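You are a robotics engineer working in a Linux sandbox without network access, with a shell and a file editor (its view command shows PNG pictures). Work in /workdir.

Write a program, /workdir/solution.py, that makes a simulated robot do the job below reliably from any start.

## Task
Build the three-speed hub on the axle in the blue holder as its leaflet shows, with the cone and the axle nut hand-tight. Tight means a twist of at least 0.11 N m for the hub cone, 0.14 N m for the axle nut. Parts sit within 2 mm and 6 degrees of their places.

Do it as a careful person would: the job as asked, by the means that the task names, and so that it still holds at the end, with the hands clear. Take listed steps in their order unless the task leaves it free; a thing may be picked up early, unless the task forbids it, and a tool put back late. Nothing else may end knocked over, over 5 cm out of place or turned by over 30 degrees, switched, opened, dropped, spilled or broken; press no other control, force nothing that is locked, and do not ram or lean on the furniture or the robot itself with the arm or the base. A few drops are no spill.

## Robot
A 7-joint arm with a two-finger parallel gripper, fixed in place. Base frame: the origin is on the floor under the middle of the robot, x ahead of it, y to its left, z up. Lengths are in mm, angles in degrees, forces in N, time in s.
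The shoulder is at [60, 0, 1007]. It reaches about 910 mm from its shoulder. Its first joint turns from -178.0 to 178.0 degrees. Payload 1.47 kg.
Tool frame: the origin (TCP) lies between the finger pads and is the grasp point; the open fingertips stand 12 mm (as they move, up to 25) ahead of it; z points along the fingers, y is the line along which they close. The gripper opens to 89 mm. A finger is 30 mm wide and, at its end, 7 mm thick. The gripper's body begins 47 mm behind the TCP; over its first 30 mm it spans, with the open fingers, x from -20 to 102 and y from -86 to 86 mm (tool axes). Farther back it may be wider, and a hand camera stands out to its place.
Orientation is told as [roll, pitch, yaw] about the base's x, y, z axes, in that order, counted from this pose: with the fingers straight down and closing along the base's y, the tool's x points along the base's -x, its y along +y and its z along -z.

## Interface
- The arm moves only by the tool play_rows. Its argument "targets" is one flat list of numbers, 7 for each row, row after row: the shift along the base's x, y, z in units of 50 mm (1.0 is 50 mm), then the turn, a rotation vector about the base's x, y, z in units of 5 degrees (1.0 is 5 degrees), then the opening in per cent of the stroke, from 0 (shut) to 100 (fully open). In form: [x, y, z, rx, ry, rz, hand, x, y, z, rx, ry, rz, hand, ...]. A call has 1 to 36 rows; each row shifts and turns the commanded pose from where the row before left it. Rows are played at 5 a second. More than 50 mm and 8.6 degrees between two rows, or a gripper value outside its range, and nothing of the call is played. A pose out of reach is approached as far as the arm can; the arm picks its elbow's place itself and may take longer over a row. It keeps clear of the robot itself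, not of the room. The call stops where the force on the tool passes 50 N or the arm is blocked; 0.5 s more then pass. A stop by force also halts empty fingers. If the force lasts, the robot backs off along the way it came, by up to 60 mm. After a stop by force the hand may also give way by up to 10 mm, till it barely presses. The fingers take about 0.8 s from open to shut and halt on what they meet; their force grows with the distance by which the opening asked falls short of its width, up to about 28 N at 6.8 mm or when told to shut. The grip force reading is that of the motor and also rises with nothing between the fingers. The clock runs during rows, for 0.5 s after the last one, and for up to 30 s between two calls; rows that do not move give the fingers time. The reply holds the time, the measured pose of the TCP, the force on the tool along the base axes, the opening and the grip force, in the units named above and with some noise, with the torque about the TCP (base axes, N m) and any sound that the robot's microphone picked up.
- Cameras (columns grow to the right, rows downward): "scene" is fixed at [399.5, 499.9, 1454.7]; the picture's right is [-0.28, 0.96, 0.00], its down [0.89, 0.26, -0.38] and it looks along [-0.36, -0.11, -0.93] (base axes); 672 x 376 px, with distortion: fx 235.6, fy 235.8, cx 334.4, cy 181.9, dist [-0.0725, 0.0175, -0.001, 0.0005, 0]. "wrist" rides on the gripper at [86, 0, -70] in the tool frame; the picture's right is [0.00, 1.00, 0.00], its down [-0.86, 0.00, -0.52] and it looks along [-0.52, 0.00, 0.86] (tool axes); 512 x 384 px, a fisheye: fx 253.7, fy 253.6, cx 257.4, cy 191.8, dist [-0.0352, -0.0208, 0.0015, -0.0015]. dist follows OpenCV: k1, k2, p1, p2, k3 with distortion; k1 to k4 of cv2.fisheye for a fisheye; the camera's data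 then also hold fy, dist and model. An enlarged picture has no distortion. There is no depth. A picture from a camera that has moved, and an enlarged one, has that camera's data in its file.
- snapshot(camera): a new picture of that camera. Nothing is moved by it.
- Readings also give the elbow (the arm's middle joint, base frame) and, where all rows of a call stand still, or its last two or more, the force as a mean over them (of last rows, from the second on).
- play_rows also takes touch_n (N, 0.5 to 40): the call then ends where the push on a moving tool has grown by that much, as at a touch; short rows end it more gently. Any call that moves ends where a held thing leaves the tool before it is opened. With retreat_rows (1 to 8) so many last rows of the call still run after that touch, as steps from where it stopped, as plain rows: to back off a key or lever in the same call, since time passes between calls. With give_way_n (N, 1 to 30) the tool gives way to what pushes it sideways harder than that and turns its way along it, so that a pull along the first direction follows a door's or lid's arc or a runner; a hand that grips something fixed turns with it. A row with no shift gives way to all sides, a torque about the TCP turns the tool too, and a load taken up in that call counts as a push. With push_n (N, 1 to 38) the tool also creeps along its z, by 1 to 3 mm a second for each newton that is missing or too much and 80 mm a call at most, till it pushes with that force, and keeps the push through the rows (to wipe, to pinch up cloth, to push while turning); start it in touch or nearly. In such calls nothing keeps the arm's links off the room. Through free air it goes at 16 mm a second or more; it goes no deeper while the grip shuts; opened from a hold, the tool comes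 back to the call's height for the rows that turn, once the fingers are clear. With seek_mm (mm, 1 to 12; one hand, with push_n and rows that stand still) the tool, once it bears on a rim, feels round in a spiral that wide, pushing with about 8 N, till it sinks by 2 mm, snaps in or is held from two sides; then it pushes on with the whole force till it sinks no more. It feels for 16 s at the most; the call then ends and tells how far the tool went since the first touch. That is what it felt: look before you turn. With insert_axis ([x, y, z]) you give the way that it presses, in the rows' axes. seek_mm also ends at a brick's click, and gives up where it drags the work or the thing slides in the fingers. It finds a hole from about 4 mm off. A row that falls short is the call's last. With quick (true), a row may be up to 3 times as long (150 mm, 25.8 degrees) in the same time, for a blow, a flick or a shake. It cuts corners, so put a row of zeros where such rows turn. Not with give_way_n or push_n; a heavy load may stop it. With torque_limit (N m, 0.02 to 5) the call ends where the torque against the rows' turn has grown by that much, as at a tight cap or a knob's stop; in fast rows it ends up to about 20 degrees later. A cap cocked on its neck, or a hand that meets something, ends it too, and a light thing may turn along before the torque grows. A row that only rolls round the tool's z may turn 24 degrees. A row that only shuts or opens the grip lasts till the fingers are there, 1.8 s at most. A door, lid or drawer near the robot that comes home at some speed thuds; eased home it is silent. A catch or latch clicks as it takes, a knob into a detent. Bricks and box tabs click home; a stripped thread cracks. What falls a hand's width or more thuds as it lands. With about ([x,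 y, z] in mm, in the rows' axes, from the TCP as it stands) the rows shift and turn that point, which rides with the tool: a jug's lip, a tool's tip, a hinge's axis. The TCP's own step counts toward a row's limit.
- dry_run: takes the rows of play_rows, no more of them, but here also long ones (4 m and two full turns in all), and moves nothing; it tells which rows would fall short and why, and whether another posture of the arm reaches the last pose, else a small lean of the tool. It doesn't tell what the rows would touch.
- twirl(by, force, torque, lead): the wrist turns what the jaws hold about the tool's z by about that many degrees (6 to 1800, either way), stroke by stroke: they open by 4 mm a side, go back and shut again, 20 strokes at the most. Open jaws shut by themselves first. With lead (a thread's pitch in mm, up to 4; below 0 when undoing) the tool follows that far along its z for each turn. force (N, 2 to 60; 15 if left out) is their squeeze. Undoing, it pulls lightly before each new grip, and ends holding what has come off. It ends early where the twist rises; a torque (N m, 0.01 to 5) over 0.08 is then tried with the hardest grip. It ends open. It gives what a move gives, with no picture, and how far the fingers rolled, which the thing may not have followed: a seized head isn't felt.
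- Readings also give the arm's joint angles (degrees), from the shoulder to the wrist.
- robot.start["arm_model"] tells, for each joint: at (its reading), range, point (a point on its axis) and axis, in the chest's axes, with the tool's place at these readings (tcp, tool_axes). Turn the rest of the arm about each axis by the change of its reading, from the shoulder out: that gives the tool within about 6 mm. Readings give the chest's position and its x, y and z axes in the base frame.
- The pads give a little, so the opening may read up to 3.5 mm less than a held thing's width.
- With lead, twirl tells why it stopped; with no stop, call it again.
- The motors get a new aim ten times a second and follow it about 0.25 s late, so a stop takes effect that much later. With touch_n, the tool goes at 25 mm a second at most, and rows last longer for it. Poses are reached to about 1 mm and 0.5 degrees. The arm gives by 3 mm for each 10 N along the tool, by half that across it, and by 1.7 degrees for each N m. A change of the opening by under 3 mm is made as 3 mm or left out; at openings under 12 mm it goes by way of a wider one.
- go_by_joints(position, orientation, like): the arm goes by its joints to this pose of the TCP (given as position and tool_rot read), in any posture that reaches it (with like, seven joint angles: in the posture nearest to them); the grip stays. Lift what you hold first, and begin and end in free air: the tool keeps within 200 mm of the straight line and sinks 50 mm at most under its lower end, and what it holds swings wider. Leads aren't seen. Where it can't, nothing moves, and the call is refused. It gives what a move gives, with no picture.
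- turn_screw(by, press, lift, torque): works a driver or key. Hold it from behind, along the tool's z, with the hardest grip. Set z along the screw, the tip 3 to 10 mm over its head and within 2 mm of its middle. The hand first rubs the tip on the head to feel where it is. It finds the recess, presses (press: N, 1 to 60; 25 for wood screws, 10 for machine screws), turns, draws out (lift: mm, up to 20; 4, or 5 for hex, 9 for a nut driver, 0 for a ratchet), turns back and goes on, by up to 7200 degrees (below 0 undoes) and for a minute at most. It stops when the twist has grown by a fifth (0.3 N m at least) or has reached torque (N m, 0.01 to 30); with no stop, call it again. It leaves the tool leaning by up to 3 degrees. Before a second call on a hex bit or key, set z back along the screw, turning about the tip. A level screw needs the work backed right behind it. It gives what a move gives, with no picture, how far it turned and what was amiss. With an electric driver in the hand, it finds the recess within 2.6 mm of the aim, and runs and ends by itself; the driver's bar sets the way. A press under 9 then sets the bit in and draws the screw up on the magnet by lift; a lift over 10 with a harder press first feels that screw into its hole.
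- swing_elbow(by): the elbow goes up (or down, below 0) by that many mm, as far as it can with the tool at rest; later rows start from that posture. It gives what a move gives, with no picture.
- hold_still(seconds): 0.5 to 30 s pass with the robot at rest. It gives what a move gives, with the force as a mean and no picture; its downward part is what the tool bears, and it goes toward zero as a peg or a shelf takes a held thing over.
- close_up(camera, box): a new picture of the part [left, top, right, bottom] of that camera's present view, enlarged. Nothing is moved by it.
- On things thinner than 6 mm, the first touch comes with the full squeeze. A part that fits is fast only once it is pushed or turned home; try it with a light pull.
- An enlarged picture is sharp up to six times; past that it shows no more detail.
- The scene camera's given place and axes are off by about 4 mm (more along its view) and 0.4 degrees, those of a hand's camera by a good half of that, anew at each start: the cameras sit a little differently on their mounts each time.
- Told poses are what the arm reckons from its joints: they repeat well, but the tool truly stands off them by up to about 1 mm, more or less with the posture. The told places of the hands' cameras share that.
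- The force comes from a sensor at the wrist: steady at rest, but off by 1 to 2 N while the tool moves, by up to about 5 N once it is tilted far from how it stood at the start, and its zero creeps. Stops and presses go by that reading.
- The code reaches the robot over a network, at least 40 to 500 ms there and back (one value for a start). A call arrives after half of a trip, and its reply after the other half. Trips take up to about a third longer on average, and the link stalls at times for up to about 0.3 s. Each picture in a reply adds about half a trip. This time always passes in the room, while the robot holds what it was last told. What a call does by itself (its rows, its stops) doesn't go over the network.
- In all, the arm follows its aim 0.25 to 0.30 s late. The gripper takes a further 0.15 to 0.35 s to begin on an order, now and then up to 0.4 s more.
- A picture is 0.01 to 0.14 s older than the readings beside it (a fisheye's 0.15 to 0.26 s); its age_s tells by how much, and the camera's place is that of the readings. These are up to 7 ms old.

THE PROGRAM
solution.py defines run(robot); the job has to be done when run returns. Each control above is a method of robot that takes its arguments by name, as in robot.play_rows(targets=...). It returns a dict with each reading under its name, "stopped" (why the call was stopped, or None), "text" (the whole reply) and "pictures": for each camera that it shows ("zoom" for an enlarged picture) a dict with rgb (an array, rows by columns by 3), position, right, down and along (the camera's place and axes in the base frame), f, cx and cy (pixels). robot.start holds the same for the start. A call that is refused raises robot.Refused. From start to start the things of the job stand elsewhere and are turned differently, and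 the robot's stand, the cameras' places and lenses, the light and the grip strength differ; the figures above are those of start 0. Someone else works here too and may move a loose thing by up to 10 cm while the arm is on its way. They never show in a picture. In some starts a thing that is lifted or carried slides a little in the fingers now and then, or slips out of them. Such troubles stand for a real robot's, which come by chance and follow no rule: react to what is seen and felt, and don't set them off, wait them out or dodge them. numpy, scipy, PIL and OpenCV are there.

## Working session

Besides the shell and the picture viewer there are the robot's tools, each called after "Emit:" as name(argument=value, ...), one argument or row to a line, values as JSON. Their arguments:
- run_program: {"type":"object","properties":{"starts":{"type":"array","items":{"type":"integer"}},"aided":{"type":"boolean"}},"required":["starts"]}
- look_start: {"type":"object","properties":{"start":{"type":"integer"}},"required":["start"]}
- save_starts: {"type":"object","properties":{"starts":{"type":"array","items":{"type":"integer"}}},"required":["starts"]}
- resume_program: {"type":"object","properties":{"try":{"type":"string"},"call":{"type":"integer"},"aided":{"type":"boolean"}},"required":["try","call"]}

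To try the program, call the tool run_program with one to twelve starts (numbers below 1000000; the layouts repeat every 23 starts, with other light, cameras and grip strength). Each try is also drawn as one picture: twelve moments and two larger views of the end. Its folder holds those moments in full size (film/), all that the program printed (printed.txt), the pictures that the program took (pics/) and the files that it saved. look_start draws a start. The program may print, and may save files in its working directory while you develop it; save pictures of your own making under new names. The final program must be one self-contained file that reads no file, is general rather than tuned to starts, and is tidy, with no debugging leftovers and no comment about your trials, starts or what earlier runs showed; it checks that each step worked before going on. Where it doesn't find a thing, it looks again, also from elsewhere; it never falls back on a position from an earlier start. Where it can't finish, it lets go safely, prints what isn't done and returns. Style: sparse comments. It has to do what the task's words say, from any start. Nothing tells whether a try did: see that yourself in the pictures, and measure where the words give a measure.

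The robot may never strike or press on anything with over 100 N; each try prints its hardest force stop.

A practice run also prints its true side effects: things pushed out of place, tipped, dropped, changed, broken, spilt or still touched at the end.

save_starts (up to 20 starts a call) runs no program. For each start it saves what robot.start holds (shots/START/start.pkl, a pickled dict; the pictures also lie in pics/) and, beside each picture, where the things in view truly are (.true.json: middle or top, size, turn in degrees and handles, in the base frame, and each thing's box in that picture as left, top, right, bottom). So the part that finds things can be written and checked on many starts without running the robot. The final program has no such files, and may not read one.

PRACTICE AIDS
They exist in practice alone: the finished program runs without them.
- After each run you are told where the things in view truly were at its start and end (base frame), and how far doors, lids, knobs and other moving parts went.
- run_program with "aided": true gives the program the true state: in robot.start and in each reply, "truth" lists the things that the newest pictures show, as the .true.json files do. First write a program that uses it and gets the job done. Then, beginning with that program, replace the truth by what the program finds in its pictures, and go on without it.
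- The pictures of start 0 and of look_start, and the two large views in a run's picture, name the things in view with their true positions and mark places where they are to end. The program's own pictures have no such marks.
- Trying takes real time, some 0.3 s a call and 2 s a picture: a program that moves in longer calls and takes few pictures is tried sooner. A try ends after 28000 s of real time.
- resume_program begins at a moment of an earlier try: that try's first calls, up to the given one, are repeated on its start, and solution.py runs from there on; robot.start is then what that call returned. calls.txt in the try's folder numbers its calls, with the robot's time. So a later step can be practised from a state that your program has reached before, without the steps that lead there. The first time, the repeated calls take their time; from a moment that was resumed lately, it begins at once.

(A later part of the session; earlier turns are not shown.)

```bash
cd /workdir/dev; cat src/50_find.py src/70_bench.py
```

```text
# ---- Finding things ----

BENCH_GUESS = 740.0
BOARD_TOP, OTHERS_TOP = 13.0, 50.0
MAT_FRONT, MAT_END, ZONE_END = -230.0, -345.0, 415.0
MAP_CELL = 2.0
MAP_BACK, MAP_LEFT = np.arange(-300, 420, MAP_CELL), np.arange(-440, 600, MAP_CELL)


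def level_grid(origin, angle, along, across):
    a, b = np.meshgrid(along, across, indexing="ij")
    return origin + a[..., None] * heading(angle) + b[..., None] * heading(angle + 90)


def disc(radius):
    return cv2.getStructuringElement(cv2.MORPH_ELLIPSE, (2 * int(radius) + 1,) * 2)


def is_green(rgb):
    r, g, b = np.moveaxis(rgb + 3.0, -1, 0)
    return (g > 1.08 * r) & (g > 1.03 * b)


def blue_plates(view):
    """Rough poses of blue plates of the holder's size on a green mat, the likeliest first."""
    grid = level_grid(vec(0, 0, BENCH_GUESS + 10), 0, np.arange(-900, 1000, 3.0), np.arange(-950, 950, 3.0))
    top = view.sample(view.rgb, view.project(grid)) * view.shows(grid)[..., None]
    r, g, b = np.moveaxis(top + 3.0, -1, 0)
    blue = cv2.morphologyEx(np.uint8((b > 1.35 * r) & (b > 1.15 * g)), cv2.MORPH_CLOSE, disc(3))
    count, labels, stats, _ = cv2.connectedComponentsWithStats(blue)
    plates = []
    for i in range(1, count):
        area = 9 * stats[i, 4]
        if not 2500 < area < 12000:
            continue
        blob = np.uint8(labels == i)
        green = is_green(top[cv2.dilate(blob, disc(10)) > cv2.dilate(blob, disc(3))]).mean()
        (x, y), (length, width), angle = cv2.minAreaRect(np.float32(grid[blob > 0][:, :2]))
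        if green > 0.4:
            plates.append((green - abs(area / 6500 - 1), vec(x, y, BENCH_GUESS, angle + 90 * (length > width), 0, 0)))
    return [pose for _, pose in sorted(plates, key=lambda plate: -plate[0])]


def paints(rgb, mat, scale):
    """Masks of the colours that parts have, told against the mat's colour."""
    ratio = np.log((cv2.GaussianBlur(rgb.astype(np.float32), (0, 0), 0.8) + 2) / np.float32(mat + 2))
    red, light, blue = ratio[..., 0] - ratio[..., 1], ratio[..., 1], ratio[..., 2] - ratio[..., 1]
    plain = (red > 0.11) & (red < 0.38) & (blue > -0.02) & (blue < 0.42)
    black = (plain & (light < -0.25)) | (plain & (blue > red) & (light < 0.1)) | (light < -1.1)
    steel = plain & (light > -0.6) & (blue < red + 0.01)
    gold = (blue < -0.3) & (blue < -0.95 * red)
    near_gold, near_steel = (cv2.dilate(np.uint8(mask), disc(reach * scale + 0.5)) > 0
                             for mask, reach in ((gold, 1.5), (steel, 2.5)))
    return {"black": black, "steel": steel, "grey": black | steel, "gold": gold, "balls": near_gold & near_steel,
            "copper": (red > 0.42) & (blue < -0.1) & (blue > -0.85 * red),
            "red": (red > 0.62) & (blue < -0.1) & (blue > -0.85 * red),
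            "wood": (red > 0.36) & (red < 0.62) & (blue < -0.08) & (blue > -0.8 * red),
            "mat": np.hypot(red, blue) < 0.11}


def cover_of(view, mask, shape, pose, spill=1.0):
    """Share of the shape's silhouette that the mask covers, less its share of a band round it."""
    axes = axes_of(pose)
    middle = shape.middle(pose)
    span = np.linspace(-1, 1, 48) * (np.hypot(shape.radius, shape.height / 2) * 1.05 + 4)
    across = np.linalg.svd((middle - view.eye)[None])[2][1:]
    grid = (middle + span[:, None, None] * across[0] + span[:, None] * across[1]).reshape(-1, 3)
    inside = shape.hides((2 * grid - view.eye - pose[:3]) @ axes, (view.eye - pose[:3]) @ axes)
    band = cv2.dilate(np.uint8(inside).reshape(48, 48), disc(4 / (span[1] - span[0]) + 0.5)).ravel() > inside
    seen, values = view.shows(grid), view.sample(np.float32(mask), view.project(grid))
    if min((seen & inside).sum(), (seen & band).sum()) < 10:
        return 0.0
    return float(values[seen & inside].mean() - spill * values[seen & band].mean())


def ring_spots(view, mask, inner, outer, z, count=5):
    """Where the mask shows rings of these radii on that level."""
    cell = max(outer / 14, 0.6)
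    middle = view.middle_on(z)
    span = 0.9 * len(view.rgb) / view.scale_at(middle)
    grid = level_grid(middle, 0, np.arange(-span, span, cell), np.arange(-span, span, cell))
    top = view.sample(np.float32(mask), view.project(grid)) * view.frames(grid)
    reach = int((outer + 5) / cell)
    r = cell * np.hypot(*np.mgrid[-reach:reach + 1, -reach:reach + 1])
    ring, hole, rim = (r > inner) & (r < outer), r < inner - 1, (r > outer + 1) & (r < outer + 5)
    merit = cv2.filter2D(top, -1, ring / ring.sum() - 0.25 * hole / hole.sum() - 0.75 * rim / rim.sum())
    peaks = (merit > 0.25) & (merit >= cv2.dilate(merit, disc(reach // 2)))
    return grid[peaks][np.argsort(-merit[peaks])[:count]]


def parts_in(view, mat, level, names=LOOKS):
    """The upright parts that a picture of the bench shows."""
    masks, found = paints(view.rgb, mat, view.scale_at(view.middle_on(level))), []
    for name in names:
        paint, (inner, outer, z), least_edges, least_cover = LOOKS[name]
        for spot in ring_spots(view, masks[paint], inner, outer, level + z):
            part = Part(name, np.r_[spot - z * UP, 0, 0, 0])
            around = view.project(spot + np.c_[circle(outer + 5), np.zeros(120)])
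            if name in ON_PEGS and view.sample(np.float32(masks["wood"]), around).mean() > 0.4:
                part.pose[:3] = view.on_level(view.project(spot), level + PEG_TOP + z) - z * UP
            if (any(apart(other.pose, spot) < other.shape.radius > outer + 10 for other in found)
                    or not part.in_view(view, 1) or cover_of(view, masks[paint], part.shape, part.pose) < 0.6 * least_cover):
                continue
            edges, part.pose = match(view, part.shape, part.pose, 3)
            cover = cover_of(view, masks[paint], part.shape, part.pose)
            if edges > least_edges and cover > least_cover:
                part.score = edges + cover / 2 + part.shape.radius / 200
                found.append(part)
    return distinct(found)


def distinct(parts):
    kept = []
    for part in sorted(parts, key=lambda part: -part.score):
        if all(apart(part.pose, other.pose) > max(part.shape.radius, other.shape.radius) + 2 for other in kept):
            kept.append(part)
    return kept


def blob_middles(views, masks, radius, grid, count=3):
    """The points of the grid at which all views show a blob of that size."""
    r = np.hypot(*np.mgrid[-13:14, -13:14])
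    kernel = (r < 8) / (r < 8).sum() - (abs(r - 11.5) < 2) / (abs(r - 11.5) < 2).sum()
    votes = []
    for view, mask in zip(views, masks):
        shrink = 8 / (radius * view.scale_at(grid.mean(0)))
        small = cv2.resize(np.float32(mask), None, fx=shrink, fy=shrink, interpolation=cv2.INTER_AREA)
        pixels = (view.project(grid) + 0.5) * shrink - 0.5
        blobs = cv2.filter2D(small, -1, kernel, borderType=cv2.BORDER_CONSTANT)
        votes.append(map_coordinates(blobs, pixels.T[::-1], order=1) * view.frames(grid))
    votes, middles = np.mean(votes, 0) + np.min(votes, 0), []
    while len(middles) < count and votes.max() > 0.25:
        middles.append(grid[votes.argmax()])
        votes[np.linalg.norm((grid - middles[-1]) * (1, 1, 0.4), axis=1) < 1.3 * radius] = 0
    return middles


def fill_blob(views, masks, shape, middle, axes, may_tilt=True):
    """Moves the shape until its silhouettes match the masks."""
    def cover(middle, axes):
        return sum(cover_of(view, mask, shape, shape.centred(middle, axes)) for view, mask in zip(views, masks))

    best = cover(middle, axes)
    for step in (2, 2, 1, 0.5):
        for way in np.vstack([np.eye(6), -np.eye(6)]) * step * vec(1, 1, 2, 5 * may_tilt, 5 * may_tilt, 0):
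            while way.any():
                trial = middle + way[:3], axes @ turn(way[3:])
                score = cover(*trial)
                if score <= best:
                    break
                best, (middle, axes) = score, trial
    return middle, axes


def fit_freely(views, shape, middle, axes):
    """Fits the edges of a shape that may lie any way round; gives their agreement and the pose."""
    def sharpness(trial):
        return sum(slide(view, shape, shape.centred(middle, trial), 1.5)[0] for view in views)

    axes = max((axes @ axes_of(spin) for spin in yaw_trials(shape, np.zeros(6))), key=sharpness)

    def place(numbers):
        return [shape.centred(numbers[:3], axes @ turn(numbers[3:]))] * len(views)

    numbers = adjust([(view, shape) for view in views], np.r_[middle, 0, 0, 0], (3, 3, 3, 10, 10, 5 * (shape.fold > 0)),
                     place, (1.2, 1, 0.7, 0.7, 0.5, 0.35, 0.25, 0.25))
    pose = place(numbers)[0]
    return np.mean([view.agreement(shape, pose) for view in views]), pose


def attitudes(views, masks, shape, middle):
    """Likely ways in which the shape lies in the blob, as (middle, axes)."""
    def cover(axes):
        return sum(cover_of(view, mask, shape, shape.centred(middle, axes)) for view, mask in zip(views, masks))

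    for base in (np.eye(3), OVER)[:1 if shape.reversible else 2]:
        yield fill_blob(views, masks, shape, middle, base, False)
        for tilts, every in (((15, 30, 50), 30), ((90,), 20)):
            trials = [turn(tilt * heading(way)) @ base for tilt in tilts for way in range(0, 360, every)]
            best = max(trials[:9] if 90 in tilts else trials, key=cover)
            yield fill_blob(views, masks, shape, middle, best)


def find_fallen(views, masks, shape, grid):
    """The best pose, any way round, of the shape with its middle among these points; None if it is not there."""
    starts = [start for middle in blob_middles(views, masks, shape.radius, grid)
              for start in attitudes(views, masks, shape, middle)]
    centre, reach = grid.mean(0), np.ptp(grid[:, 0]) / 2
    levels = [slide(views[0], shape, vec(*centre[:2], z, 0, 0, 0), reach)[1] for z in np.unique(grid[:, 2])]
    level = max(levels, key=lambda pose: sum(slide(view, shape, pose, 2)[0] for view in views))
    fits = []
    for start in starts + [(shape.middle(level), np.eye(3))]:
        edges, pose = fit_freely(views, shape, *start)
        cover, colour = (np.mean([cover_of(view, mask, shape, pose, spill) for view, mask in zip(views, masks)])
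                         for spill in (1, 0))
        log('  fallen', edges, cover, colour, pose)
        if edges + cover / 2 > 0.62 or (edges > 0.42 and colour > 0.5):
            fits.append((edges + cover / 2, pose))
    return best_of(fits)[1] if fits else None


def mat_colour(view):
    return np.median(view.rgb[is_green(view.rgb)], axis=0)


def fixture_heights(views, grid):
    """Heights over the map of what is no loose part: leaflets, boards, the holder and the other job's things."""
    bare, wood = np.zeros((2, *grid.shape[:2]), bool)
    for view in views:
        masks, pixels, framed = paints(view.rgb, mat_colour(view), 1), view.project(grid), view.frames(grid)
        bare |= framed & (view.sample(np.float32(masks["mat"]), pixels) > 0.5)
        wood |= framed & (view.sample(np.float32(masks["wood"]), pixels) > 0.5)
    back, left = np.meshgrid(MAP_BACK, MAP_LEFT, indexing="ij")
    leaflets = cv2.morphologyEx(np.uint8(~bare & (back > 90) & (left > MAT_END)), cv2.MORPH_OPEN, np.ones((45, 45)))
    heights = np.minimum(2.3 * MAP_CELL * np.cumsum(np.maximum.accumulate(leaflets, 0), 0), 350)
    wood = cv2.morphologyEx(cv2.morphologyEx(np.uint8(wood & ~bare), cv2.MORPH_OPEN, disc(2)), cv2.MORPH_CLOSE, disc(9))
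    others = cv2.dilate(cv2.morphologyEx(np.uint8(~bare & (left > ZONE_END)), cv2.MORPH_OPEN, disc(2)), disc(2))
    for area, height in (((wood > 0) & (back > MAT_FRONT) & (left > MAT_END + 20), BOARD_TOP), (others > 0, OTHERS_TOP),
                         ((abs(back) < 35) & (abs(left) < 49), 12), (left < MAT_END - 60, OTHERS_TOP)):
        heights[area] = np.maximum(heights[area], height)
    return np.float32(heights)


# ---- The bench ----

class Bench:
    """Knows where things are, and gets the hand about among them."""

    def __init__(self, robot):
        self.arm = Arm(robot)
        self.level = BENCH_GUESS
        self.axle = None
        self.back = 0.0
        self.mat = None
        self.fixtures = None
        self.loose = []
        self.stack = []

    @property
    def tip(self):
        return self.axle + AXLE_TOP * UP

    def fly(self, at, axes, by_way_of=()):
        """A move through free air."""
        arm = self.arm
        for _ in range(3):
            path = [*by_way_of, (at, axes)] if by_way_of else arm.swing_to((arm.aim, arm.aim_axes), (at, axes))
            if arm.follow(path, rest=1) and (by_way_of or "force" in arm.stopped):
                break
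            by_way_of = ()
            arm.trust_readings(0.3)
            if np.linalg.norm(arm.at - at) < 3 and np.linalg.norm(turn_between(arm.axes, axes)) < 1.5:
                return
            arm.trust_readings(1)
        log('fly failed', arm.stopped, arm.at, at, arm.joints)
        raise Setback("the arm does not get to its aim")

    def square_up(self, direction):
        """Brings the arm into its plain posture, high over the bench and facing that way."""
        at = self.arm.shoulder + 420 * heading(direction)
        self.arm.call("go_by_joints", position=[float(at[0]), float(at[1]), float(self.level + 380)],
                      orientation=[0.0, 0.0, float(wrap(direction - 180))], like=[float(direction), 0, 0, 90, 0, 90, 0])

    def overlook(self, target, distance, radius, least_slant=0, aside=0):
        """A picture of the bench round the target, from as nearly straight above as the arm reaches."""
        arm, facing = self.arm, self.arm.outward(target)
        for distance in range(distance, 450, 25):
            for slant in range(least_slant, 60, 3):
                axes = hand_axes(facing, 16 + slant)
                eye = target + turn([0, 0, facing]) @ turn([0, -slant, 0]) @ vec(0, aside, 1) * distance
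                if arm.stretch(eye - axes @ CAMERA, axes) < arm.span - 15:
                    break
            if self.fixtures is None or self.headroom(self.heights(10), hand_points(60), eye - axes @ CAMERA, axes) > 12:
                break
        (self.fly if self.fixtures is None else self.travel)(eye - axes @ CAMERA, axes)
        view = arm.look(target, radius)
        if self.axle is not None:
            view.screens.append(screen_of(np.r_[self.axle, 0, 0, 0], *self.hub_tubes()))
        return view

    def holder_guesses(self):
        for picture in self.arm.robot.start["pictures"].values():
            yield from blue_plates(View(picture))[:1]
        for direction in (0, 45, 90, -45, -90, 135, -135):
            try:
                self.square_up(direction)
            except self.arm.robot.Refused:
                continue
            self.fly(self.arm.aim + 60 * heading(direction), hand_axes(direction, 35))
            for camera in ("wrist", "scene"):
                yield from blue_plates(self.arm.snapshot(camera))[:1]

    def find_holder(self):
        for guess in self.holder_guesses():
            self.square_up(self.arm.outward(guess))
            view = self.overlook(guess[:3], 400, 110)
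            trials = [np.r_[view.on_level(view.project(guess[:3]), guess[2] + rise), guess[3] + twist, 0, 0]
                      for rise in range(-40, 41, 10) for twist in range(-8, 9, 2)]
            score, pose = refine([view], HOLDER, best_of(slide(view, HOLDER, trial, 45) for trial in trials)[1],
                                 (5, 5, 10, 3, 0, 0))
            log('holder', score, pose)
            if score > 0.25:
                self.axle, self.level, self.mat = pose[:3], pose[2], mat_colour(view)
                self.back = self.arm.outward(pose) + wrap(pose[3] - self.arm.outward(pose), 180)
                return
        raise Trouble("the blue holder was not found")

    def calibrate(self):
        """Finds the camera's true mount from views all round the axle, and the bench's height by touch."""
        arm, views, poses = self.arm, [], []
        outward = arm.outward(self.axle)
        for side, out, aside, up in ((-135, 0, 0, 45), (-45, 10, 35, 95), (45, 10, -35, 95), (135, 0, 0, 45), (0, 0, 0, 40)):
            facing = outward + side
            at = self.tip + out * heading(facing) + aside * heading(facing + 90) + up * UP
            self.fly(arm.within_reach(at, hand_axes(facing)), hand_axes(facing))
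            view = arm.look([self.tip, self.axle + 10 * UP], 22)
            score, pose = match(view, HOLDER, np.r_[self.axle, self.back, 0, 0], 14, False, (5, 5, 8, 3, 0.5, 0.5))
            log('cal', score, pose)
            if score > 0.25:
                views.append(view)
                poses.append(pose)
                self.axle = np.mean(poses, 0)[:3]
        if len(views) < 3:
            raise Trouble("the axle was not made out")
        arm.move(self.tip - (PALM - 12) * UP, step=10, touch_n=4)
        if not (arm.stopped or arm.shift(-25 * UP, step=1, touch_n=3)):
            raise Trouble("the axle was not felt")
        arm.move(arm.aim, rest=1)
        self.level = arm.at[2] + PALM - AXLE_TOP
        arm.shift(90 * UP)
        arm.mount, pose = solve_mount(views, HOLDER, poses, self.level)
        self.axle, self.back = pose[:3], pose[3]
        log('mount', arm.mount, pose, [view.agreement(HOLDER, pose) for view in views])

    def at(self, back, left):
        return self.axle + back * heading(self.back) + left * heading(self.back + 90)

    def survey_spots(self):
        return ([self.at(-125, left) for left in (-210, -10, 190, 390)]
                + [self.at(80, left) for left in (390, 190, -10, -210)])

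    def local(self, points):
        return (points - self.axle) @ turn([0, 0, self.back])

    def hub_tubes(self):
        return [(0, 5, 0, AXLE_TOP), (0, 12, 0, 46), (0, 30, 0, 30)] + [
            (0, part.shape.radius + apart(part.pose, self.axle), 0, part.pose[2] + part.shape.height - self.level)
            for part in self.stack]

    def cells(self, points):
        cells = np.rint((self.local(points)[..., :2] - (MAP_BACK[0], MAP_LEFT[0])) / MAP_CELL).astype(int)
        return tuple(np.moveaxis(np.clip(cells, 0, (len(MAP_BACK) - 1, len(MAP_LEFT) - 1)), -1, 0))

    def round_about(self, centre, radius):
        back, left, _ = self.local(centre)
        return np.hypot(MAP_BACK[:, None] - back, MAP_LEFT - left) < radius

    def mat_in(self, view):
        return mat_colour(view) if is_green(view.rgb).mean() > 0.15 else self.mat

    def paint_of(self, name, view):
        return paints(view.rgb, self.mat_in(view), view.scale_at(view.middle_on(self.level)))[LOOKS[name][0]]

    def survey(self, names):
        """Maps the bench and finds these parts; a look-alike among the other job's things is taken only at need."""
        views = [self.overlook(spot, 390, 150) for spot in self.survey_spots()]
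        self.fixtures = fixture_heights(views, level_grid(self.axle, self.back, MAP_BACK, MAP_LEFT))
        found = distinct([part for view in views for part in parts_in(view, self.mat_in(view), self.level)])
        for part in sorted(found, key=lambda part: self.local(part.middle)[1] > ZONE_END):
            if sum(other.name == part.name for other in self.loose) < names.count(part.name):
                self.loose.append(part)
                self.fixtures[self.round_about(part.middle, part.shape.radius + 10) & (self.fixtures == OTHERS_TOP)] = 0
        for part in self.loose: log('loose', part.name, part.score, part.pose)

    def examine(self, name, spot, reach):
        """Looks closely for the part about a spot, upright or fallen."""
        shape, views = SHAPES[name], []
        for aside in (0.35, -0.35):
            views.append(self.overlook(spot, 180, shape.radius + reach + 8, -12, aside))
            standing = np.r_[spot[:2], self.level, 0, 0, 0]
            score, pose = match(views[0], shape, standing, 8)
            if score > 0.5 and (shape.reversible or match(views[0], shape, shape.upturned(standing), 8)[0] < score - 0.1):
                return Part(name, pose, score)
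        span = np.arange(-reach, reach + 1, 2.0)
        floor = level_grid(vec(*spot[:2], self.level), 0, span, span).reshape(-1, 3)
        tops = self.heights(shape.radius)[self.cells(floor)] + max(shape.radius, shape.height / 2) + 3
        grid = np.vstack([floor[tops > z] + z * UP for z in np.arange(1, tops.max(), 3)])
        pose = find_fallen(views, [self.paint_of(name, view) for view in views], shape, grid)
        if pose is None:
            return None
        if shape.reversible and lean_of(pose) > 90:
            pose = shape.upturned(pose)
        if lean_of(pose) < 4:
            pose = np.r_[shape.middle(pose) - shape.height / 2 * UP, pose[3], 0, 0]
        lowest = Part(name, pose).hull[:, 2].min() - self.level
        return Part(name, raised(pose, -lowest * (lowest < 2)))

    def search(self, name, near):
        """Looks for one more such part: round the place where it was last, on the hub, then all over the bench."""
        tried, (_, (inner, outer, z), _, _) = [], LOOKS[name]
        centre = self.axle if near is None else np.r_[near[:2], self.level]
        sweeps = [] if near is None else [(centre, 260, 75, -12), (centre, 370, 150, -6)]
        sweeps += [(spot, 390, 150, 0) for spot in sorted(self.survey_spots(), key=lambda spot: apart(spot, centre))]
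        sweeps += [(self.at(-40, left), 370, 240, 0) for left in (-290, -100, 100, 300, 490)]
        for count, sweep in enumerate(sweeps):
            view = self.overlook(*sweep)
            mask = self.paint_of(name, view)
            spots = [part.middle for part in parts_in(view, self.mat_in(view), self.level, [name])]
            spots += [*ring_spots(view, mask, inner, outer, self.level + z, 8)]
            for spot in spots:
                known = [(part.middle, part.shape.radius - outer / 2) for part in self.loose] + tried
                if (self.fixtures[self.cells(spot)] < 30 and view.shows(spot[None])[0] and all(
                        np.linalg.norm(view.project(spot) - view.project(at)) > (max(size, 0) + 8) * view.scale_at(at)
                        for at, size in known)):
                    tried.append((spot, outer))
                    part = self.examine(name, spot, 16)
                    log('examine', spot, part and part.pose)
                    if part and all(apart(part.middle, other.middle) > 4 for other in self.loose if other.name == name):
                        return part
            if count == 1 and apart(centre, self.axle) < 130:
                part = self.examine(name, self.axle + 75 * UP, 50)
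                log('examine hub', part and part.pose)
                if part and all(np.linalg.norm(part.middle - other.middle) > 4 for other in self.stack):
                    return part
        return None

    def heights(self, margin, skip=None):
        """A map of how high things stand, each made wider by the margin."""
        heights = self.fixtures.copy()
        columns = [(self.axle, radius, top) for _, radius, _, top in self.hub_tubes()]
        columns += [(part.middle, part.shape.radius, part.hull[:, 2].max() - self.level)
                    for part in self.loose if part is not skip]
        for centre, radius, top in columns:
            within = self.round_about(centre, radius + 1.5)
            heights[within] = np.maximum(heights[within], top)
        if skip:
            heights[heights < skip.hull[:, 2].min() - self.level + 2] = 0
        return cv2.dilate(heights, disc(margin / MAP_CELL))

    def headroom(self, heights, body, at, axes):
        """How far the hand (body, in the tool's frame) and the forearm stay over whatever stands on the bench."""
        points = np.vstack([body @ axes.T + at, self.arm.forearm_points(at, axes)])
        under = heights[self.cells(points)]
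        return np.min(points[:, 2] - self.level - under, where=under > 0, initial=99)

    def travel(self, at, axes):
        """Goes up as far as needed to pass over everything, across and down."""
        arm, heights = self.arm, self.heights(10)
        body = np.vstack([hand_points(arm.width), hand_points(arm.opening)])
        for cruise in np.arange(min(arm.aim[2], at[2]), self.level + 420, 20):
            start, end = ((arm.within_reach(np.r_[p[:2], cruise], a) if cruise > p[2] + 1 else p, a)
                          for p, a in ((arm.aim, arm.aim_axes), (at, axes)))
            path = [start] + arm.swing_to(start, end)
            if all(self.headroom(heights, body, *pose) > 8 for pose in path):
                break
        self.fly(at, axes, path)
```

```bash
cd /workdir/dev; cat src/80_hand.py src/90_build.py
```

```text
# ---- Handling ----

ANY_LEAN = range(-36, 61, 6)


def grip_width(part):
    return (RIMS if lean_of(part.pose) > 45 and part.name in RIMS else HOLDS)[part.name][0]


def grasp_pose(part, facing, lean, level):
    """The hand's pose that takes a standing part low by its usual hold, and a fallen one by its rim."""
    width, (_, corner, edge), axes = grip_width(part), HOLDS[part.name], hand_axes(facing, lean)
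    low_corner = vec(-np.copysign(15, lean), 0, tip_reach(width))
    if lean_of(part.pose) < 1:
        if corner < 0 and abs(part.pose[2] - level - PEG_TOP) > 2.5:
            corner, edge = 0.2, 0.5
        ahead = np.copysign(min(15, (edge - corner) / np.tan(np.radians(abs(lean)) + 1e-6)), lean)
        return part.pose[:3] + corner * UP - ahead * heading(facing) - axes @ low_corner, axes
    height = part.shape.height / 2
    if part.name in RIMS:
        height = RIMS[part.name][1] if lean_of(part.pose) > 45 else edge + 2
    point = part.pose[:3] + axes_of(part.pose)[:, 2] * height
    sine, cosine, spare = abs(axes[2, 0]), -axes[2, 2], point[2] - part.hull[:, 2].min() - 0.7
    deep = min(6, spare / (sine + cosine))
    inset = min(15, (min(spare, 10) - deep * cosine) / (sine + 1e-9)) if lean else 15
    return point - axes @ (low_corner + vec(np.copysign(inset, lean), 0, -deep)), axes


def upright_lean(axis):
    """The hand's lean at which a held part with this axis, in the tool's frame, stands upright."""
    return np.degrees(np.arctan2(axis[0], -axis[2]))


class Handler(Bench):
    """Picks parts up, carries them and puts them down."""

    def __init__(self, robot):
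        super().__init__(robot)
        self.held = None
        self.grasp = None
        self.last_seen = None

    def hold(self, part):
        self.held = part
        self.grasp = (part.pose[:3] - self.arm.at) @ self.arm.axes, self.arm.axes.T @ axes_of(part.pose)

    def held_pose(self):
        return pose_from(self.arm.at + self.arm.axes @ self.grasp[0], self.arm.axes @ self.grasp[1])

    def load(self):
        return Part(self.held.name, pose_from(*self.grasp)).hull

    def release(self, by=6):
        self.arm.held_width, self.held = 0.0, None
        self.arm.grip(self.arm.width + by)

    def route(self, start, end, radius, leaning):
        """A curve between two places that keeps over free mat; gives its points for shares of the way."""
        def curve(bend):
            return lambda k: (1 - k) ** 2 * start + 2 * k * (1 - k) * bend + k ** 2 * end

        def cost(way):
            points = way(np.linspace(0, 1, 60)[:, None])
            steps = np.hypot(*np.diff(points, axis=0)[:, :2].T)
            out = np.hypot(*(points - self.arm.shoulder)[:, :2].T)
            astray = (out > max(out[0], out[-1], 680) + 1) | (out < min(out[0], out[-1], 650 if leaning else 380) - 15)
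            return steps @ (1 + 6 * clutter[self.cells(points)] + 50 * (astray | (self.local(points)[:, 0] < -200)))[1:]

        clutter, along = self.heights(radius + 8) > 0, bearing(end - start)
        return min((curve(start + share * (end - start) + aside * heading(along + 90))
                    for share in (0.5, 0.15, 0.85) for aside in range(-300, 301, 30)), key=cost)

    def carry(self, at, axes):
        """Takes the held part low over free mat, where a fall would be short, and lifts it only where it has to."""
        arm, load, heights = self.arm, self.load(), self.heights(10)
        body, middle = np.vstack([hand_points(arm.width), load]), load.mean(0)
        start, end = arm.aim + arm.aim_axes @ middle, at + axes @ middle
        aloft = min(start[2], end[2]) > self.tip[2]
        way = self.route(start, end, self.held.shape.radius, max(abs(arm.axes[2, 0]), abs(axes[2, 0])) > 0.15)
        length = sum(apart(way(k), way(k + 0.1)) for k in np.arange(10) / 10)
        turns = [arm.aim_axes] + [pose[1] for pose in arm.swing_to((arm.aim, arm.aim_axes), (at, axes), length // 24 + 1)]
        path = []
        for k, turned in zip(np.linspace(0, 1, len(turns)), turns):
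            place = (start + k * (end - start) if aloft else way(k)) - turned @ middle
            place[2] = place[2] if aloft else self.level + 12 - (body @ turned[2]).min()
            path.append(place + max(0, 8 - self.headroom(heights, body, place, turned)) * UP)
        levels = maximum_filter1d([place[2] for place in path], 3)
        self.fly(at, axes, [(np.r_[place[:2], z], turned) for place, z, turned in zip(path, levels, turns)])

    def roomiest(self, options, width, skip=None):
        """Of (cost, position, axes) options, the pose of the hand that is cheap and has room about it."""
        arm, body, bare = self.arm, hand_points(width), self.heights(0, skip)
        maps = [(cv2.dilate(bare, disc(margin / MAP_CELL)), cost)
                for margin, cost in ((14, 0), (8, 30), (4, 90), (2, 200), (0, 400))]
        best, least = None, np.inf
        for cost, at, axes in sorted(options, key=lambda option: option[0]):
            if cost < least and arm.reaches(at, axes, 8) and arm.reaches(at + 40 * UP, axes, 8) and arm.steady(at, axes):
                cost += next((cramp for heights, cramp in maps if self.headroom(heights, body, at, axes) > 1.5), np.inf)
                cost += 2 * max(0, arm.stretch(at, axes) - arm.span + 25)
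                if cost < least:
                    best, least = (at, axes), cost
        return best

    def plan_grasp(self, part, leans, least_aside=0):
        """The hand's pose for taking the part; for a fallen one, such that the wrist can best turn it upright."""
        outward, own = self.arm.outward(part.pose), axes_of(part.pose)
        facings = outward + np.arange(-150, 151, 10)
        if 12 < lean_of(part.pose) < 168:
            facings = bearing(own[:, 2]) + vec(0, 180)
        if part.name == "sliding clutch" or (part.name == "axle nut" and len(facings) > 2):
            facings = bearing(own[:, 0]) + 90 + np.arange(0, 360, 360 / part.shape.fold)
        options = []
        for facing in facings[abs(wrap(facings - outward)) >= least_aside]:
            for lean in leans:
                at, axes = grasp_pose(part, facing, lean, self.level)
                left = min(abs(wrap(upright_lean(side * own[:, 2] @ axes) - 11))
                           for side in (1, -1)[:1 + part.shape.reversible]) - 47
                options.append((abs(wrap(facing - outward)) + 4 * abs(lean) + 10 * max(0, left - 10), at, axes))
        return self.roomiest(options, min(grip_width(part) + 9, STROKE), part)

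    def pick(self, part, *wishes):
        arm, width, standing = self.arm, grip_width(part), lean_of(part.pose) < 1
        arm.opening = min(width + 24, STROKE)
        at, axes = self.plan_grasp(part, *wishes)
        self.travel(at + 40 * UP, axes)
        self.loose.remove(part)
        self.last_seen = part.middle
        score, part.pose = match(arm.look(part.middle, part.shape.radius + 12), part.shape, part.pose,
                                 6 if standing else 2, standing)
        log('near', part.name, score, part.pose, np.int32(arm.joints))
        plan = score > (0.36 if standing else 0.2) and self.plan_grasp(part, *wishes)
        if not plan:
            raise Setback("the part is not where it was")
        at, axes = plan
        arm.opening = min(width + 9, STROKE)
        self.travel(at + 25 * UP, axes)
        arm.move(at + 4 * UP, axes, step=5, touch_n=4)
        for _ in range(3):
            if not arm.move(at, axes, step=1, touch_n=3, rest=1) or arm.at[2] < at[2] + 0.7:
                break
        if arm.at[2] > at[2] + 2:
            raise Setback("the fingers met something beside the part")
        log('down', arm.at - at, arm.stopped and arm.stopped[:17], arm.force)
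        arm.grip(width - 9)
        if not -2 < arm.width - width < (2 if standing else 3.5):
            raise Setback("the fingers did not close on the part")
        part.score, part.pose = match(arm.look(part.middle, part.shape.radius + 8), part.shape, part.pose, 4, False)
        self.hold(part)
        log('shut', arm.width, arm.reply['grip_force'], arm.force, part.score, self.grasp[0], 't', arm.reply['time'])
        if part.name in ON_PEGS and abs(part.pose[2] - self.level - PEG_TOP) < 2.5:
            self.fixtures[self.round_about(part.middle, 5)] = PEG_TOP + 5
        arm.held_width = arm.width
        arm.shift(14 * UP, step=7)
        if apart(part.middle, self.axle) < part.shape.radius + 10:
            arm.shift(max(0, self.tip[2] - part.hull[:, 2].min()) * UP, step=3, touch_n=8)

    def set_down(self):
        """Puts the held part on free mat, as nearly upright as the hand can lean; what lean is left, it falls."""
        arm, part, load, axis = self.arm, self.held, self.load(), self.grasp[1][:, 2]
        wanted = min((upright_lean(side * axis) for side in (1, -1)[:1 + part.shape.reversible]),
                     key=lambda lean: abs(wrap(lean - 11)))
        lean = 11 + np.clip(wrap(wanted - 11), -47, 47 + part.shape.radius / 3)
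        solid = np.vstack([load, hand_points(arm.width)])
        room = MAP_CELL * cv2.distanceTransform(np.uint8(self.heights(0) == 0), cv2.DIST_L2, 3) - part.shape.radius
        options = []
        for i, j in np.argwhere(room[::8, ::8] > 15) * 8:
            spot = self.at(MAP_BACK[i], MAP_LEFT[j])
            if MAP_BACK[i] > -190 and MAT_END + 50 < MAP_LEFT[j] < ZONE_END and 380 < apart(spot, arm.shoulder) < 690:
                for aside in range(-90, 91, 30):
                    axes = hand_axes(arm.outward(spot) + aside, lean)
                    at = np.r_[(spot - axes @ load.mean(0))[:2], self.level - (solid @ axes[2]).min()]
                    cost = 0.2 * apart(spot, arm.at) + 0.5 * abs(aside) + 3 * max(0, 50 - room[i, j])
                    cost += 0.6 * abs(arm.wrist_angle(at, axes) - arm.wrist_angle(arm.at, arm.axes))
                    options.append((cost + max(0, 150 - apart(spot, self.axle)), at, axes))
        plan = self.roomiest(options, min(arm.width + 10, STROKE))
        if not plan:
            raise Trouble(f"there is no room to put the {part.name} down")
        at, axes = plan
        self.carry(at + 14 * UP, axes)
        arm.move(at - UP, step=1.2, touch_n=3)
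        log('set down', at, wanted, lean, arm.at - at, np.int32(arm.joints))
        part.pose = self.held_pose()
        self.release(10)
        self.last_seen = part.middle
        if lean_of(part.pose) < 5:
            part.pose, self.last_seen = np.r_[part.pose[:2], self.level, part.pose[3], 0, 0], None
            self.loose.insert(0, part)
        arm.shift(max(40, np.ptp(load @ axes[2])) * UP, step=10)

    def fetch(self, name, *wishes):
        """Gets the part into the hand, upright and with the wished grasp; one that lies badly is put down anew first."""
        for _ in range(6):
            if self.last_seen is not None or not any(part.name == name for part in self.loose):
                found, self.last_seen = self.search(name, self.last_seen), None
                self.loose[:0] = [found] if found else []
            part = next((part for part in self.loose if part.name == name), None)
            if not part:
                raise Trouble(f"the {name} was not found")
            if lean_of(part.pose) < 1 and self.plan_grasp(part, *wishes):
                return self.pick(part, *wishes)
            if not self.plan_grasp(part, ANY_LEAN):
                raise Trouble(f"the hand cannot get at the {name}")
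            self.pick(part, ANY_LEAN)
            self.set_down()
        raise Trouble(f"the {name} cannot be stood upright within reach")


# ---- Building ----

# The leaflet's order: part, height of its foot when seated, lowest height for the fingertips.
STEPS = [
    ("small ball cage", 46, 45), ("sprocket driver", 42, 50), ("large ball cage", 55.3, 50), ("ball ring", 51.9, 50),
    ("clutch sleeve", 68.3, 69), ("sliding clutch", 78.7, 70), ("planet carrier", 86.7, 70), ("sun gear", 92.6, 109.5),
    ("planet gear", 92.8, 102.8), ("planet gear", 92.8, 102.8), ("planet gear", 92.8, 102.8), ("gear ring", 89.8, 91),
    ("carrier cover", 102.4, 109.7), ("thrust washer", 112.7, 109.7), ("hub shell", 61.4, 110),
    ("small ball cage", 119.5, 129.3), ("hub cone", 121.7, 130.5), ("lock washer", 136.3, 137.2),
    ("axle nut", 138, 139.8),
]
# These are too wide to be guided by the axle, so a leaning hand takes them all the way down beside it.
LED_DOWN = ("large ball cage", "ball ring")
# Twist that counts as tight and the one aimed for; how far over its seat the thread stops the part.
TWISTS = {"hub cone": (0.11, 0.16), "axle nut": (0.14, 0.2)}
THREADS = {"hub cone": 3.5, "axle nut": 7.2}


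class Builder(Handler):
    def __init__(self, robot):
        super().__init__(robot)
        self.tips = []

    def carrier(self):
        return next(part for part in self.stack if part.name == "planet carrier")

    def place_of(self, name):
        """Where the part goes, from the axle."""
        if name != "planet gear":
            return np.zeros(3)
        return turn([0, 0, self.carrier().pose[3]]) @ np.r_[PINS[sum(part.name == name for part in self.stack)], 0]

    def mounting_axes(self):
        name, lean = self.held.name, self.upright_lean()
        facing = self.arm.outward(self.axle)
        if name in LED_DOWN:
            facing -= np.copysign(70, self.arm.wrist_angle(self.arm.at, self.arm.axes))
        elif name == "planet gear":
            facing += wrap(bearing(self.place_of(name)) - facing, 180)
        elif name == "carrier cover":
            facing += wrap(self.carrier().pose[3] - bearing(hand_axes(facing, lean) @ self.grasp[1][:, 0]), 120)
        return hand_axes(facing, lean)

    def sight(self):
        """Measures the held part and the axle's tip in one picture; gives the tip."""
        arm, part, axes = self.arm, self.held, self.mounting_axes()
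        ahead, clutter = heading(bearing(axes[:, 0])), self.heights(0) > 0
        options = []
        for aside in range(-45, 46, 15):
            foot = self.tip + 12 * UP - (part.shape.radius + 50) * (turn([0, 0, aside]) @ ahead)
            at = foot - axes @ self.grasp[0]
            unfit = not (arm.reaches(at, axes) and arm.steady(at, axes))
            options.append((clutter[self.round_about(foot, part.shape.radius + 15)].mean() + abs(aside) / 500 + unfit, at))
        self.carry(min(options, key=lambda option: option[0])[1], axes)
        expected = self.held_pose()
        view = arm.look([self.tip, expected[:3] - part.shape.radius * ahead + part.shape.height * UP], 12)
        score, pose = match(view, part.shape, expected, 1.5, False)
        log('sight', score, part.score, (pose - expected)[:3] @ axes, arm.width, np.int32(arm.joints))
        if score < 0.75 * part.score or apart(pose, expected) > 1:
            score, pose = best_of(match(view, part.shape, raised(expected, -slid), 0.7, False, (0.3, 0.3, 2, 3, 3, 3))
                                  for slid in range(-2, 10))
            log('SLID', score, (pose - expected)[:3] @ axes, (pose - expected)[3:], truly(self, part.name), expected)
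        if score < 0.3 or lean_of(pose) > 10:
            raise Setback("the part has shifted in the fingers")
        tip_score, tip = match(view, AXLE_TIP, np.r_[self.tip, 0, 0, 0], 2)
        log('tip', tip_score, tip[:2] - self.tip[:2])
        part.pose, part.score = pose, score
        self.hold(part)
        if tip_score > 0.4:
            self.tips.append(tip[:3])
        usual = np.median([self.tip] + self.tips, axis=0)
        return usual + np.clip(tip[:3] - usual, -0.3, 0.3) * (tip_score > 0.4)

    def feed(self, bottom):
        """Lowers the hand to that height, yielding to a chamfer; tells whether it got there."""
        arm, free, blocked = self.arm, self.arm.force, 0
        for _ in range(12):
            if not arm.move(np.r_[arm.aim[:2], bottom], step=2, touch_n=3.5) or arm.at[2] < bottom + 1.2:
                return True
            touch = arm.at[2]
            arm.shift(-2 * UP, step=1, rest=2)
            push = arm.force - free
            log('touch', touch - bottom, arm.at[2] - touch, push)
            aside = np.hypot(*push[:2])
            if push[2] > 3.5 or touch - arm.at[2] < 0.7:
                blocked += 1 if aside > 1 else 2
            arm.shift(np.r_[0.6 * push[:2] / max(aside, 1.5), max(0, arm.at[2] - arm.aim[2])])
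            if blocked >= 5:
                break
        return False

    def mount(self, seat, floor):
        arm, name = self.arm, self.held.name
        for nudge in (0, 0, 0.8, -0.8):
            tip = self.sight()
            axes = self.mounting_axes()
            entry = tip + self.place_of(name) + nudge * heading(bearing(axes[:, 0])) - axes @ self.grasp[0]
            bottom = entry[2] - AXLE_TOP + seat + THREADS.get(name, 0)
            if name not in LED_DOWN:
                bottom = max(bottom, self.level + floor + tip_reach(arm.width), self.tip[2] - PALM + 2)
            arm.move(entry + 10 * UP, axes)
            arm.settle(entry + 3 * UP, axes)
            self.last_seen = self.tip
            arrived = self.feed(bottom)
            log('fed', arrived, self.held_pose()[:3] - self.axle, arm.at[:2] - entry[:2], arm.at[2] - bottom, arm.force, 't', arm.reply['time'])
            if arrived:
                self.release()
            arm.move(np.r_[arm.aim[:2], entry[2] + 10], step=20 if arrived else 4)
            if arrived:
                return
        raise Setback("the part does not go on")

    def follow_pins(self, view):
        carrier = self.carrier()
        trials = [slide(view, PIN_TIPS, np.r_[carrier.pose[:3], carrier.pose[3] + spin, 0, 0], 0.5)
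                  for spin in range(-60, 60, 2)]
        pose = max(trials, key=lambda trial: trial[0] + 0.12 * (abs(trial[1][3] - carrier.pose[3]) < 5))[1]
        carrier.pose[3] = refine([view], PIN_TIPS, pose, (0.3, 0.3, 0, 5, 0, 0))[1][3]

    def inspect(self, name, seat, play=0.0):
        """The part as a picture shows it on its seat, or up to play higher; None if it is not there."""
        arm, shape, place = self.arm, SHAPES[name], self.place_of(name)
        facing = arm.outward(self.axle)
        if place.any():
            facing += np.clip(wrap(bearing(place) - facing), -90, 90)
        self.travel(self.tip + 35 * UP, hand_axes(facing))
        view = arm.look(self.axle + (seat + shape.height / 2) * UP, max(shape.radius, 22) + 12)
        view.screens.append(screen_of(np.r_[self.axle, 0, 0, 0], (0, 4.9, 40, AXLE_TOP)))
        if name in ("sun gear", "planet gear", "gear ring"):
            self.follow_pins(view)
        expected = np.r_[self.axle + self.place_of(name) + seat * UP, 0, 0, 0]
        score, pose = best_of(match(view, shape, raised(expected, rise), 1, True, (0.3, 0.3, 1.5, 5, 2, 2))
                              for rise in np.arange(0, play + 1, 2))
        paint, (inner, outer, z), _, _ = LOOKS[name]
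        ring = np.c_[circle((inner + outer) / 2), np.full(120, z)] + pose[:3]
        mask = np.float32(paints(view.rgb, self.mat, view.scale_at(pose[:3]))[paint])
        colour = view.sample(mask, view.project(ring))[view.shows(ring)].mean()
        log('inspect', name, score, colour, pose - expected, truly(self, name))
        if score > 0.3 and -2.5 < pose[2] - expected[2] < 2.5 + play and lean_of(pose) < 5 and (colour > 0.4 or name not in ON_PEGS):
            return Part(name, pose, score)
        return None

    def regrip(self, at, facing, width):
        """Opens, turns the wrist back to that facing and takes hold again."""
        arm = self.arm
        arm.grip(width + 10)
        self.fly(np.r_[at[:2], max(at[2], arm.aim[2])], hand_axes(facing))
        arm.trust_readings(0.7)
        arm.move(at, hand_axes(facing), step=4, touch_n=5, rest=1)
        slack = arm.twist
        arm.grip(0)
        log('regrip', arm.at - at, arm.width, arm.reply['grip_force'], slack, arm.twist, arm.force)
        if not -2 < arm.width - width < 3.5:
            raise Setback("the fingers did not close on the part")
        return slack

    def draw_tight(self, slack, wanted):
        """Turns on in small steps; gives the highest twist read at rest."""
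        arm, most = self.arm, 0.0
        for count in range(16):
            arm.move(arm.aim, turn([0, 0, -3]) @ arm.aim_axes)
            most = max(most, arm.twist - slack)
            log('  twist', arm.twist - slack, arm.width, [arm.reply[k] for k in arm.reply if 'sound' in k])
            if most >= wanted or (count >= 5 and most < 0.05):
                break
        return most

    def screw(self, part, floor):
        """Runs the part down its thread and draws it tight; gives the twist that it stood."""
        arm, width, wanted = self.arm, HOLDS[part.name][0], TWISTS[part.name][1]
        at = np.r_[np.median([self.tip] + self.tips, axis=0)[:2], self.level + floor + tip_reach(width)]
        flats, most, snug, pulls = part.pose[3] + 30, 0.0, False, 0
        for _ in range(int(THREADS[part.name] * 1.3) + 7):
            start = arm.outward(at) + (30 if snug else 120)
            facing = start + wrap(flats - start, 60)
            slack = self.regrip(at, facing, width)
            if snug:
                twist = self.draw_tight(slack, wanted)
                snug = twist >= 0.05
                most, pulls = (max(most, twist), pulls + 1) if snug else (0.0, 0)
            else:
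                snug = arm.follow([(arm.aim, hand_axes(facing - 5 * k)) for k in range(1, 49)], torque_limit=0.07)
            flats = bearing(arm.axes[:, 0])
            log('stroke', snug, wrap(facing - flats - 180) + 180, arm.twist, arm.force, truly(self, part.name))
            if pulls >= (2 if most >= wanted else 3):
                break
        arm.grip(width + 10)
        arm.shift(30 * UP, step=10)
        return most

    def tighten(self, part, seat, floor):
        for _ in range(2):
            twist = self.screw(part, floor)
            seated = self.inspect(part.name, seat)
            if seated and twist > TWISTS[part.name][0] + 0.01:
                print(f"The {part.name} stands a twist of {twist:.2f} N m.")
                return seated
            part = seated or self.inspect(part.name, seat, THREADS[part.name]) or part
        raise Trouble(f"the {part.name} did not come tight")

    def recover(self):
        """Gets the hand empty and up after a setback."""
        arm = self.arm
        if arm.held_width:
            return self.set_down()
        if self.held:
            self.last_seen, width, self.held = self.held_pose()[:3], HOLDS[self.held.name][0], None
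            arm.grip(width + 6)
        else:
            arm.grip(max(arm.width + 6, arm.opening))
        arm.shift(max(30, self.tip[2] + 40 - arm.at[2] if apart(arm.at, self.axle) < 60 else 0) * UP, step=10)

    def fit(self, name, seat, floor):
        """Brings one part onto its seat, trying again after setbacks."""
        play, upset = THREADS.get(name, 0), False
        for _ in range(12):
            try:
                if upset:
                    self.recover()
                else:
                    self.fetch(name, *(([38], 60) if name in LED_DOWN else ([0],)))
                    self.mount(seat, floor)
                upset = False
                if self.last_seen is not None and apart(self.last_seen, self.axle) < 45:
                    part = self.inspect(name, seat, play)
                    if part:
                        return self.tighten(part, seat, floor) if play else part
            except Setback as setback:
                print(f"{name}: {setback}")
                log('SETBACK', setback, self.arm.at - self.axle, self.arm.width, self.arm.stopped, checkpoint(self))
                upset = True
        raise Trouble(f"the {name} could not be fitted")

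    def build(self):
        self.find_holder()
        self.calibrate()
        self.survey([step[0] for step in STEPS])
        self.assemble()

    def assemble(self):
        for step in STEPS[len(self.stack):]:
            log('STEP', len(self.stack), step[0], checkpoint(self))
            self.last_seen = None
            self.stack.append(self.fit(*step))
            if abs(self.arm.joints[2]) > 45:
                self.fly(self.arm.within_reach(self.tip + 110 * UP, self.arm.aim_axes), self.arm.aim_axes)
                self.square_up(self.arm.outward(self.axle))
        self.fly(self.arm.within_reach(self.tip + 150 * UP, self.arm.aim_axes), self.arm.aim_axes)

    def give_up(self):
        try:
            self.recover()
        except (Trouble, self.arm.robot.Refused) as trouble:
            print(f"While letting go: {trouble}")


def run(robot):
    builder = Builder(robot)
    try:
        builder.build()
        print("The hub is built; the cone and the axle nut are tight.")
    except (Trouble, robot.Refused) as trouble:
        builder.give_up()
        print(f"Stopped: {trouble}. Not done: {', '.join(step[0] for step in STEPS[len(builder.stack):])}.")
```

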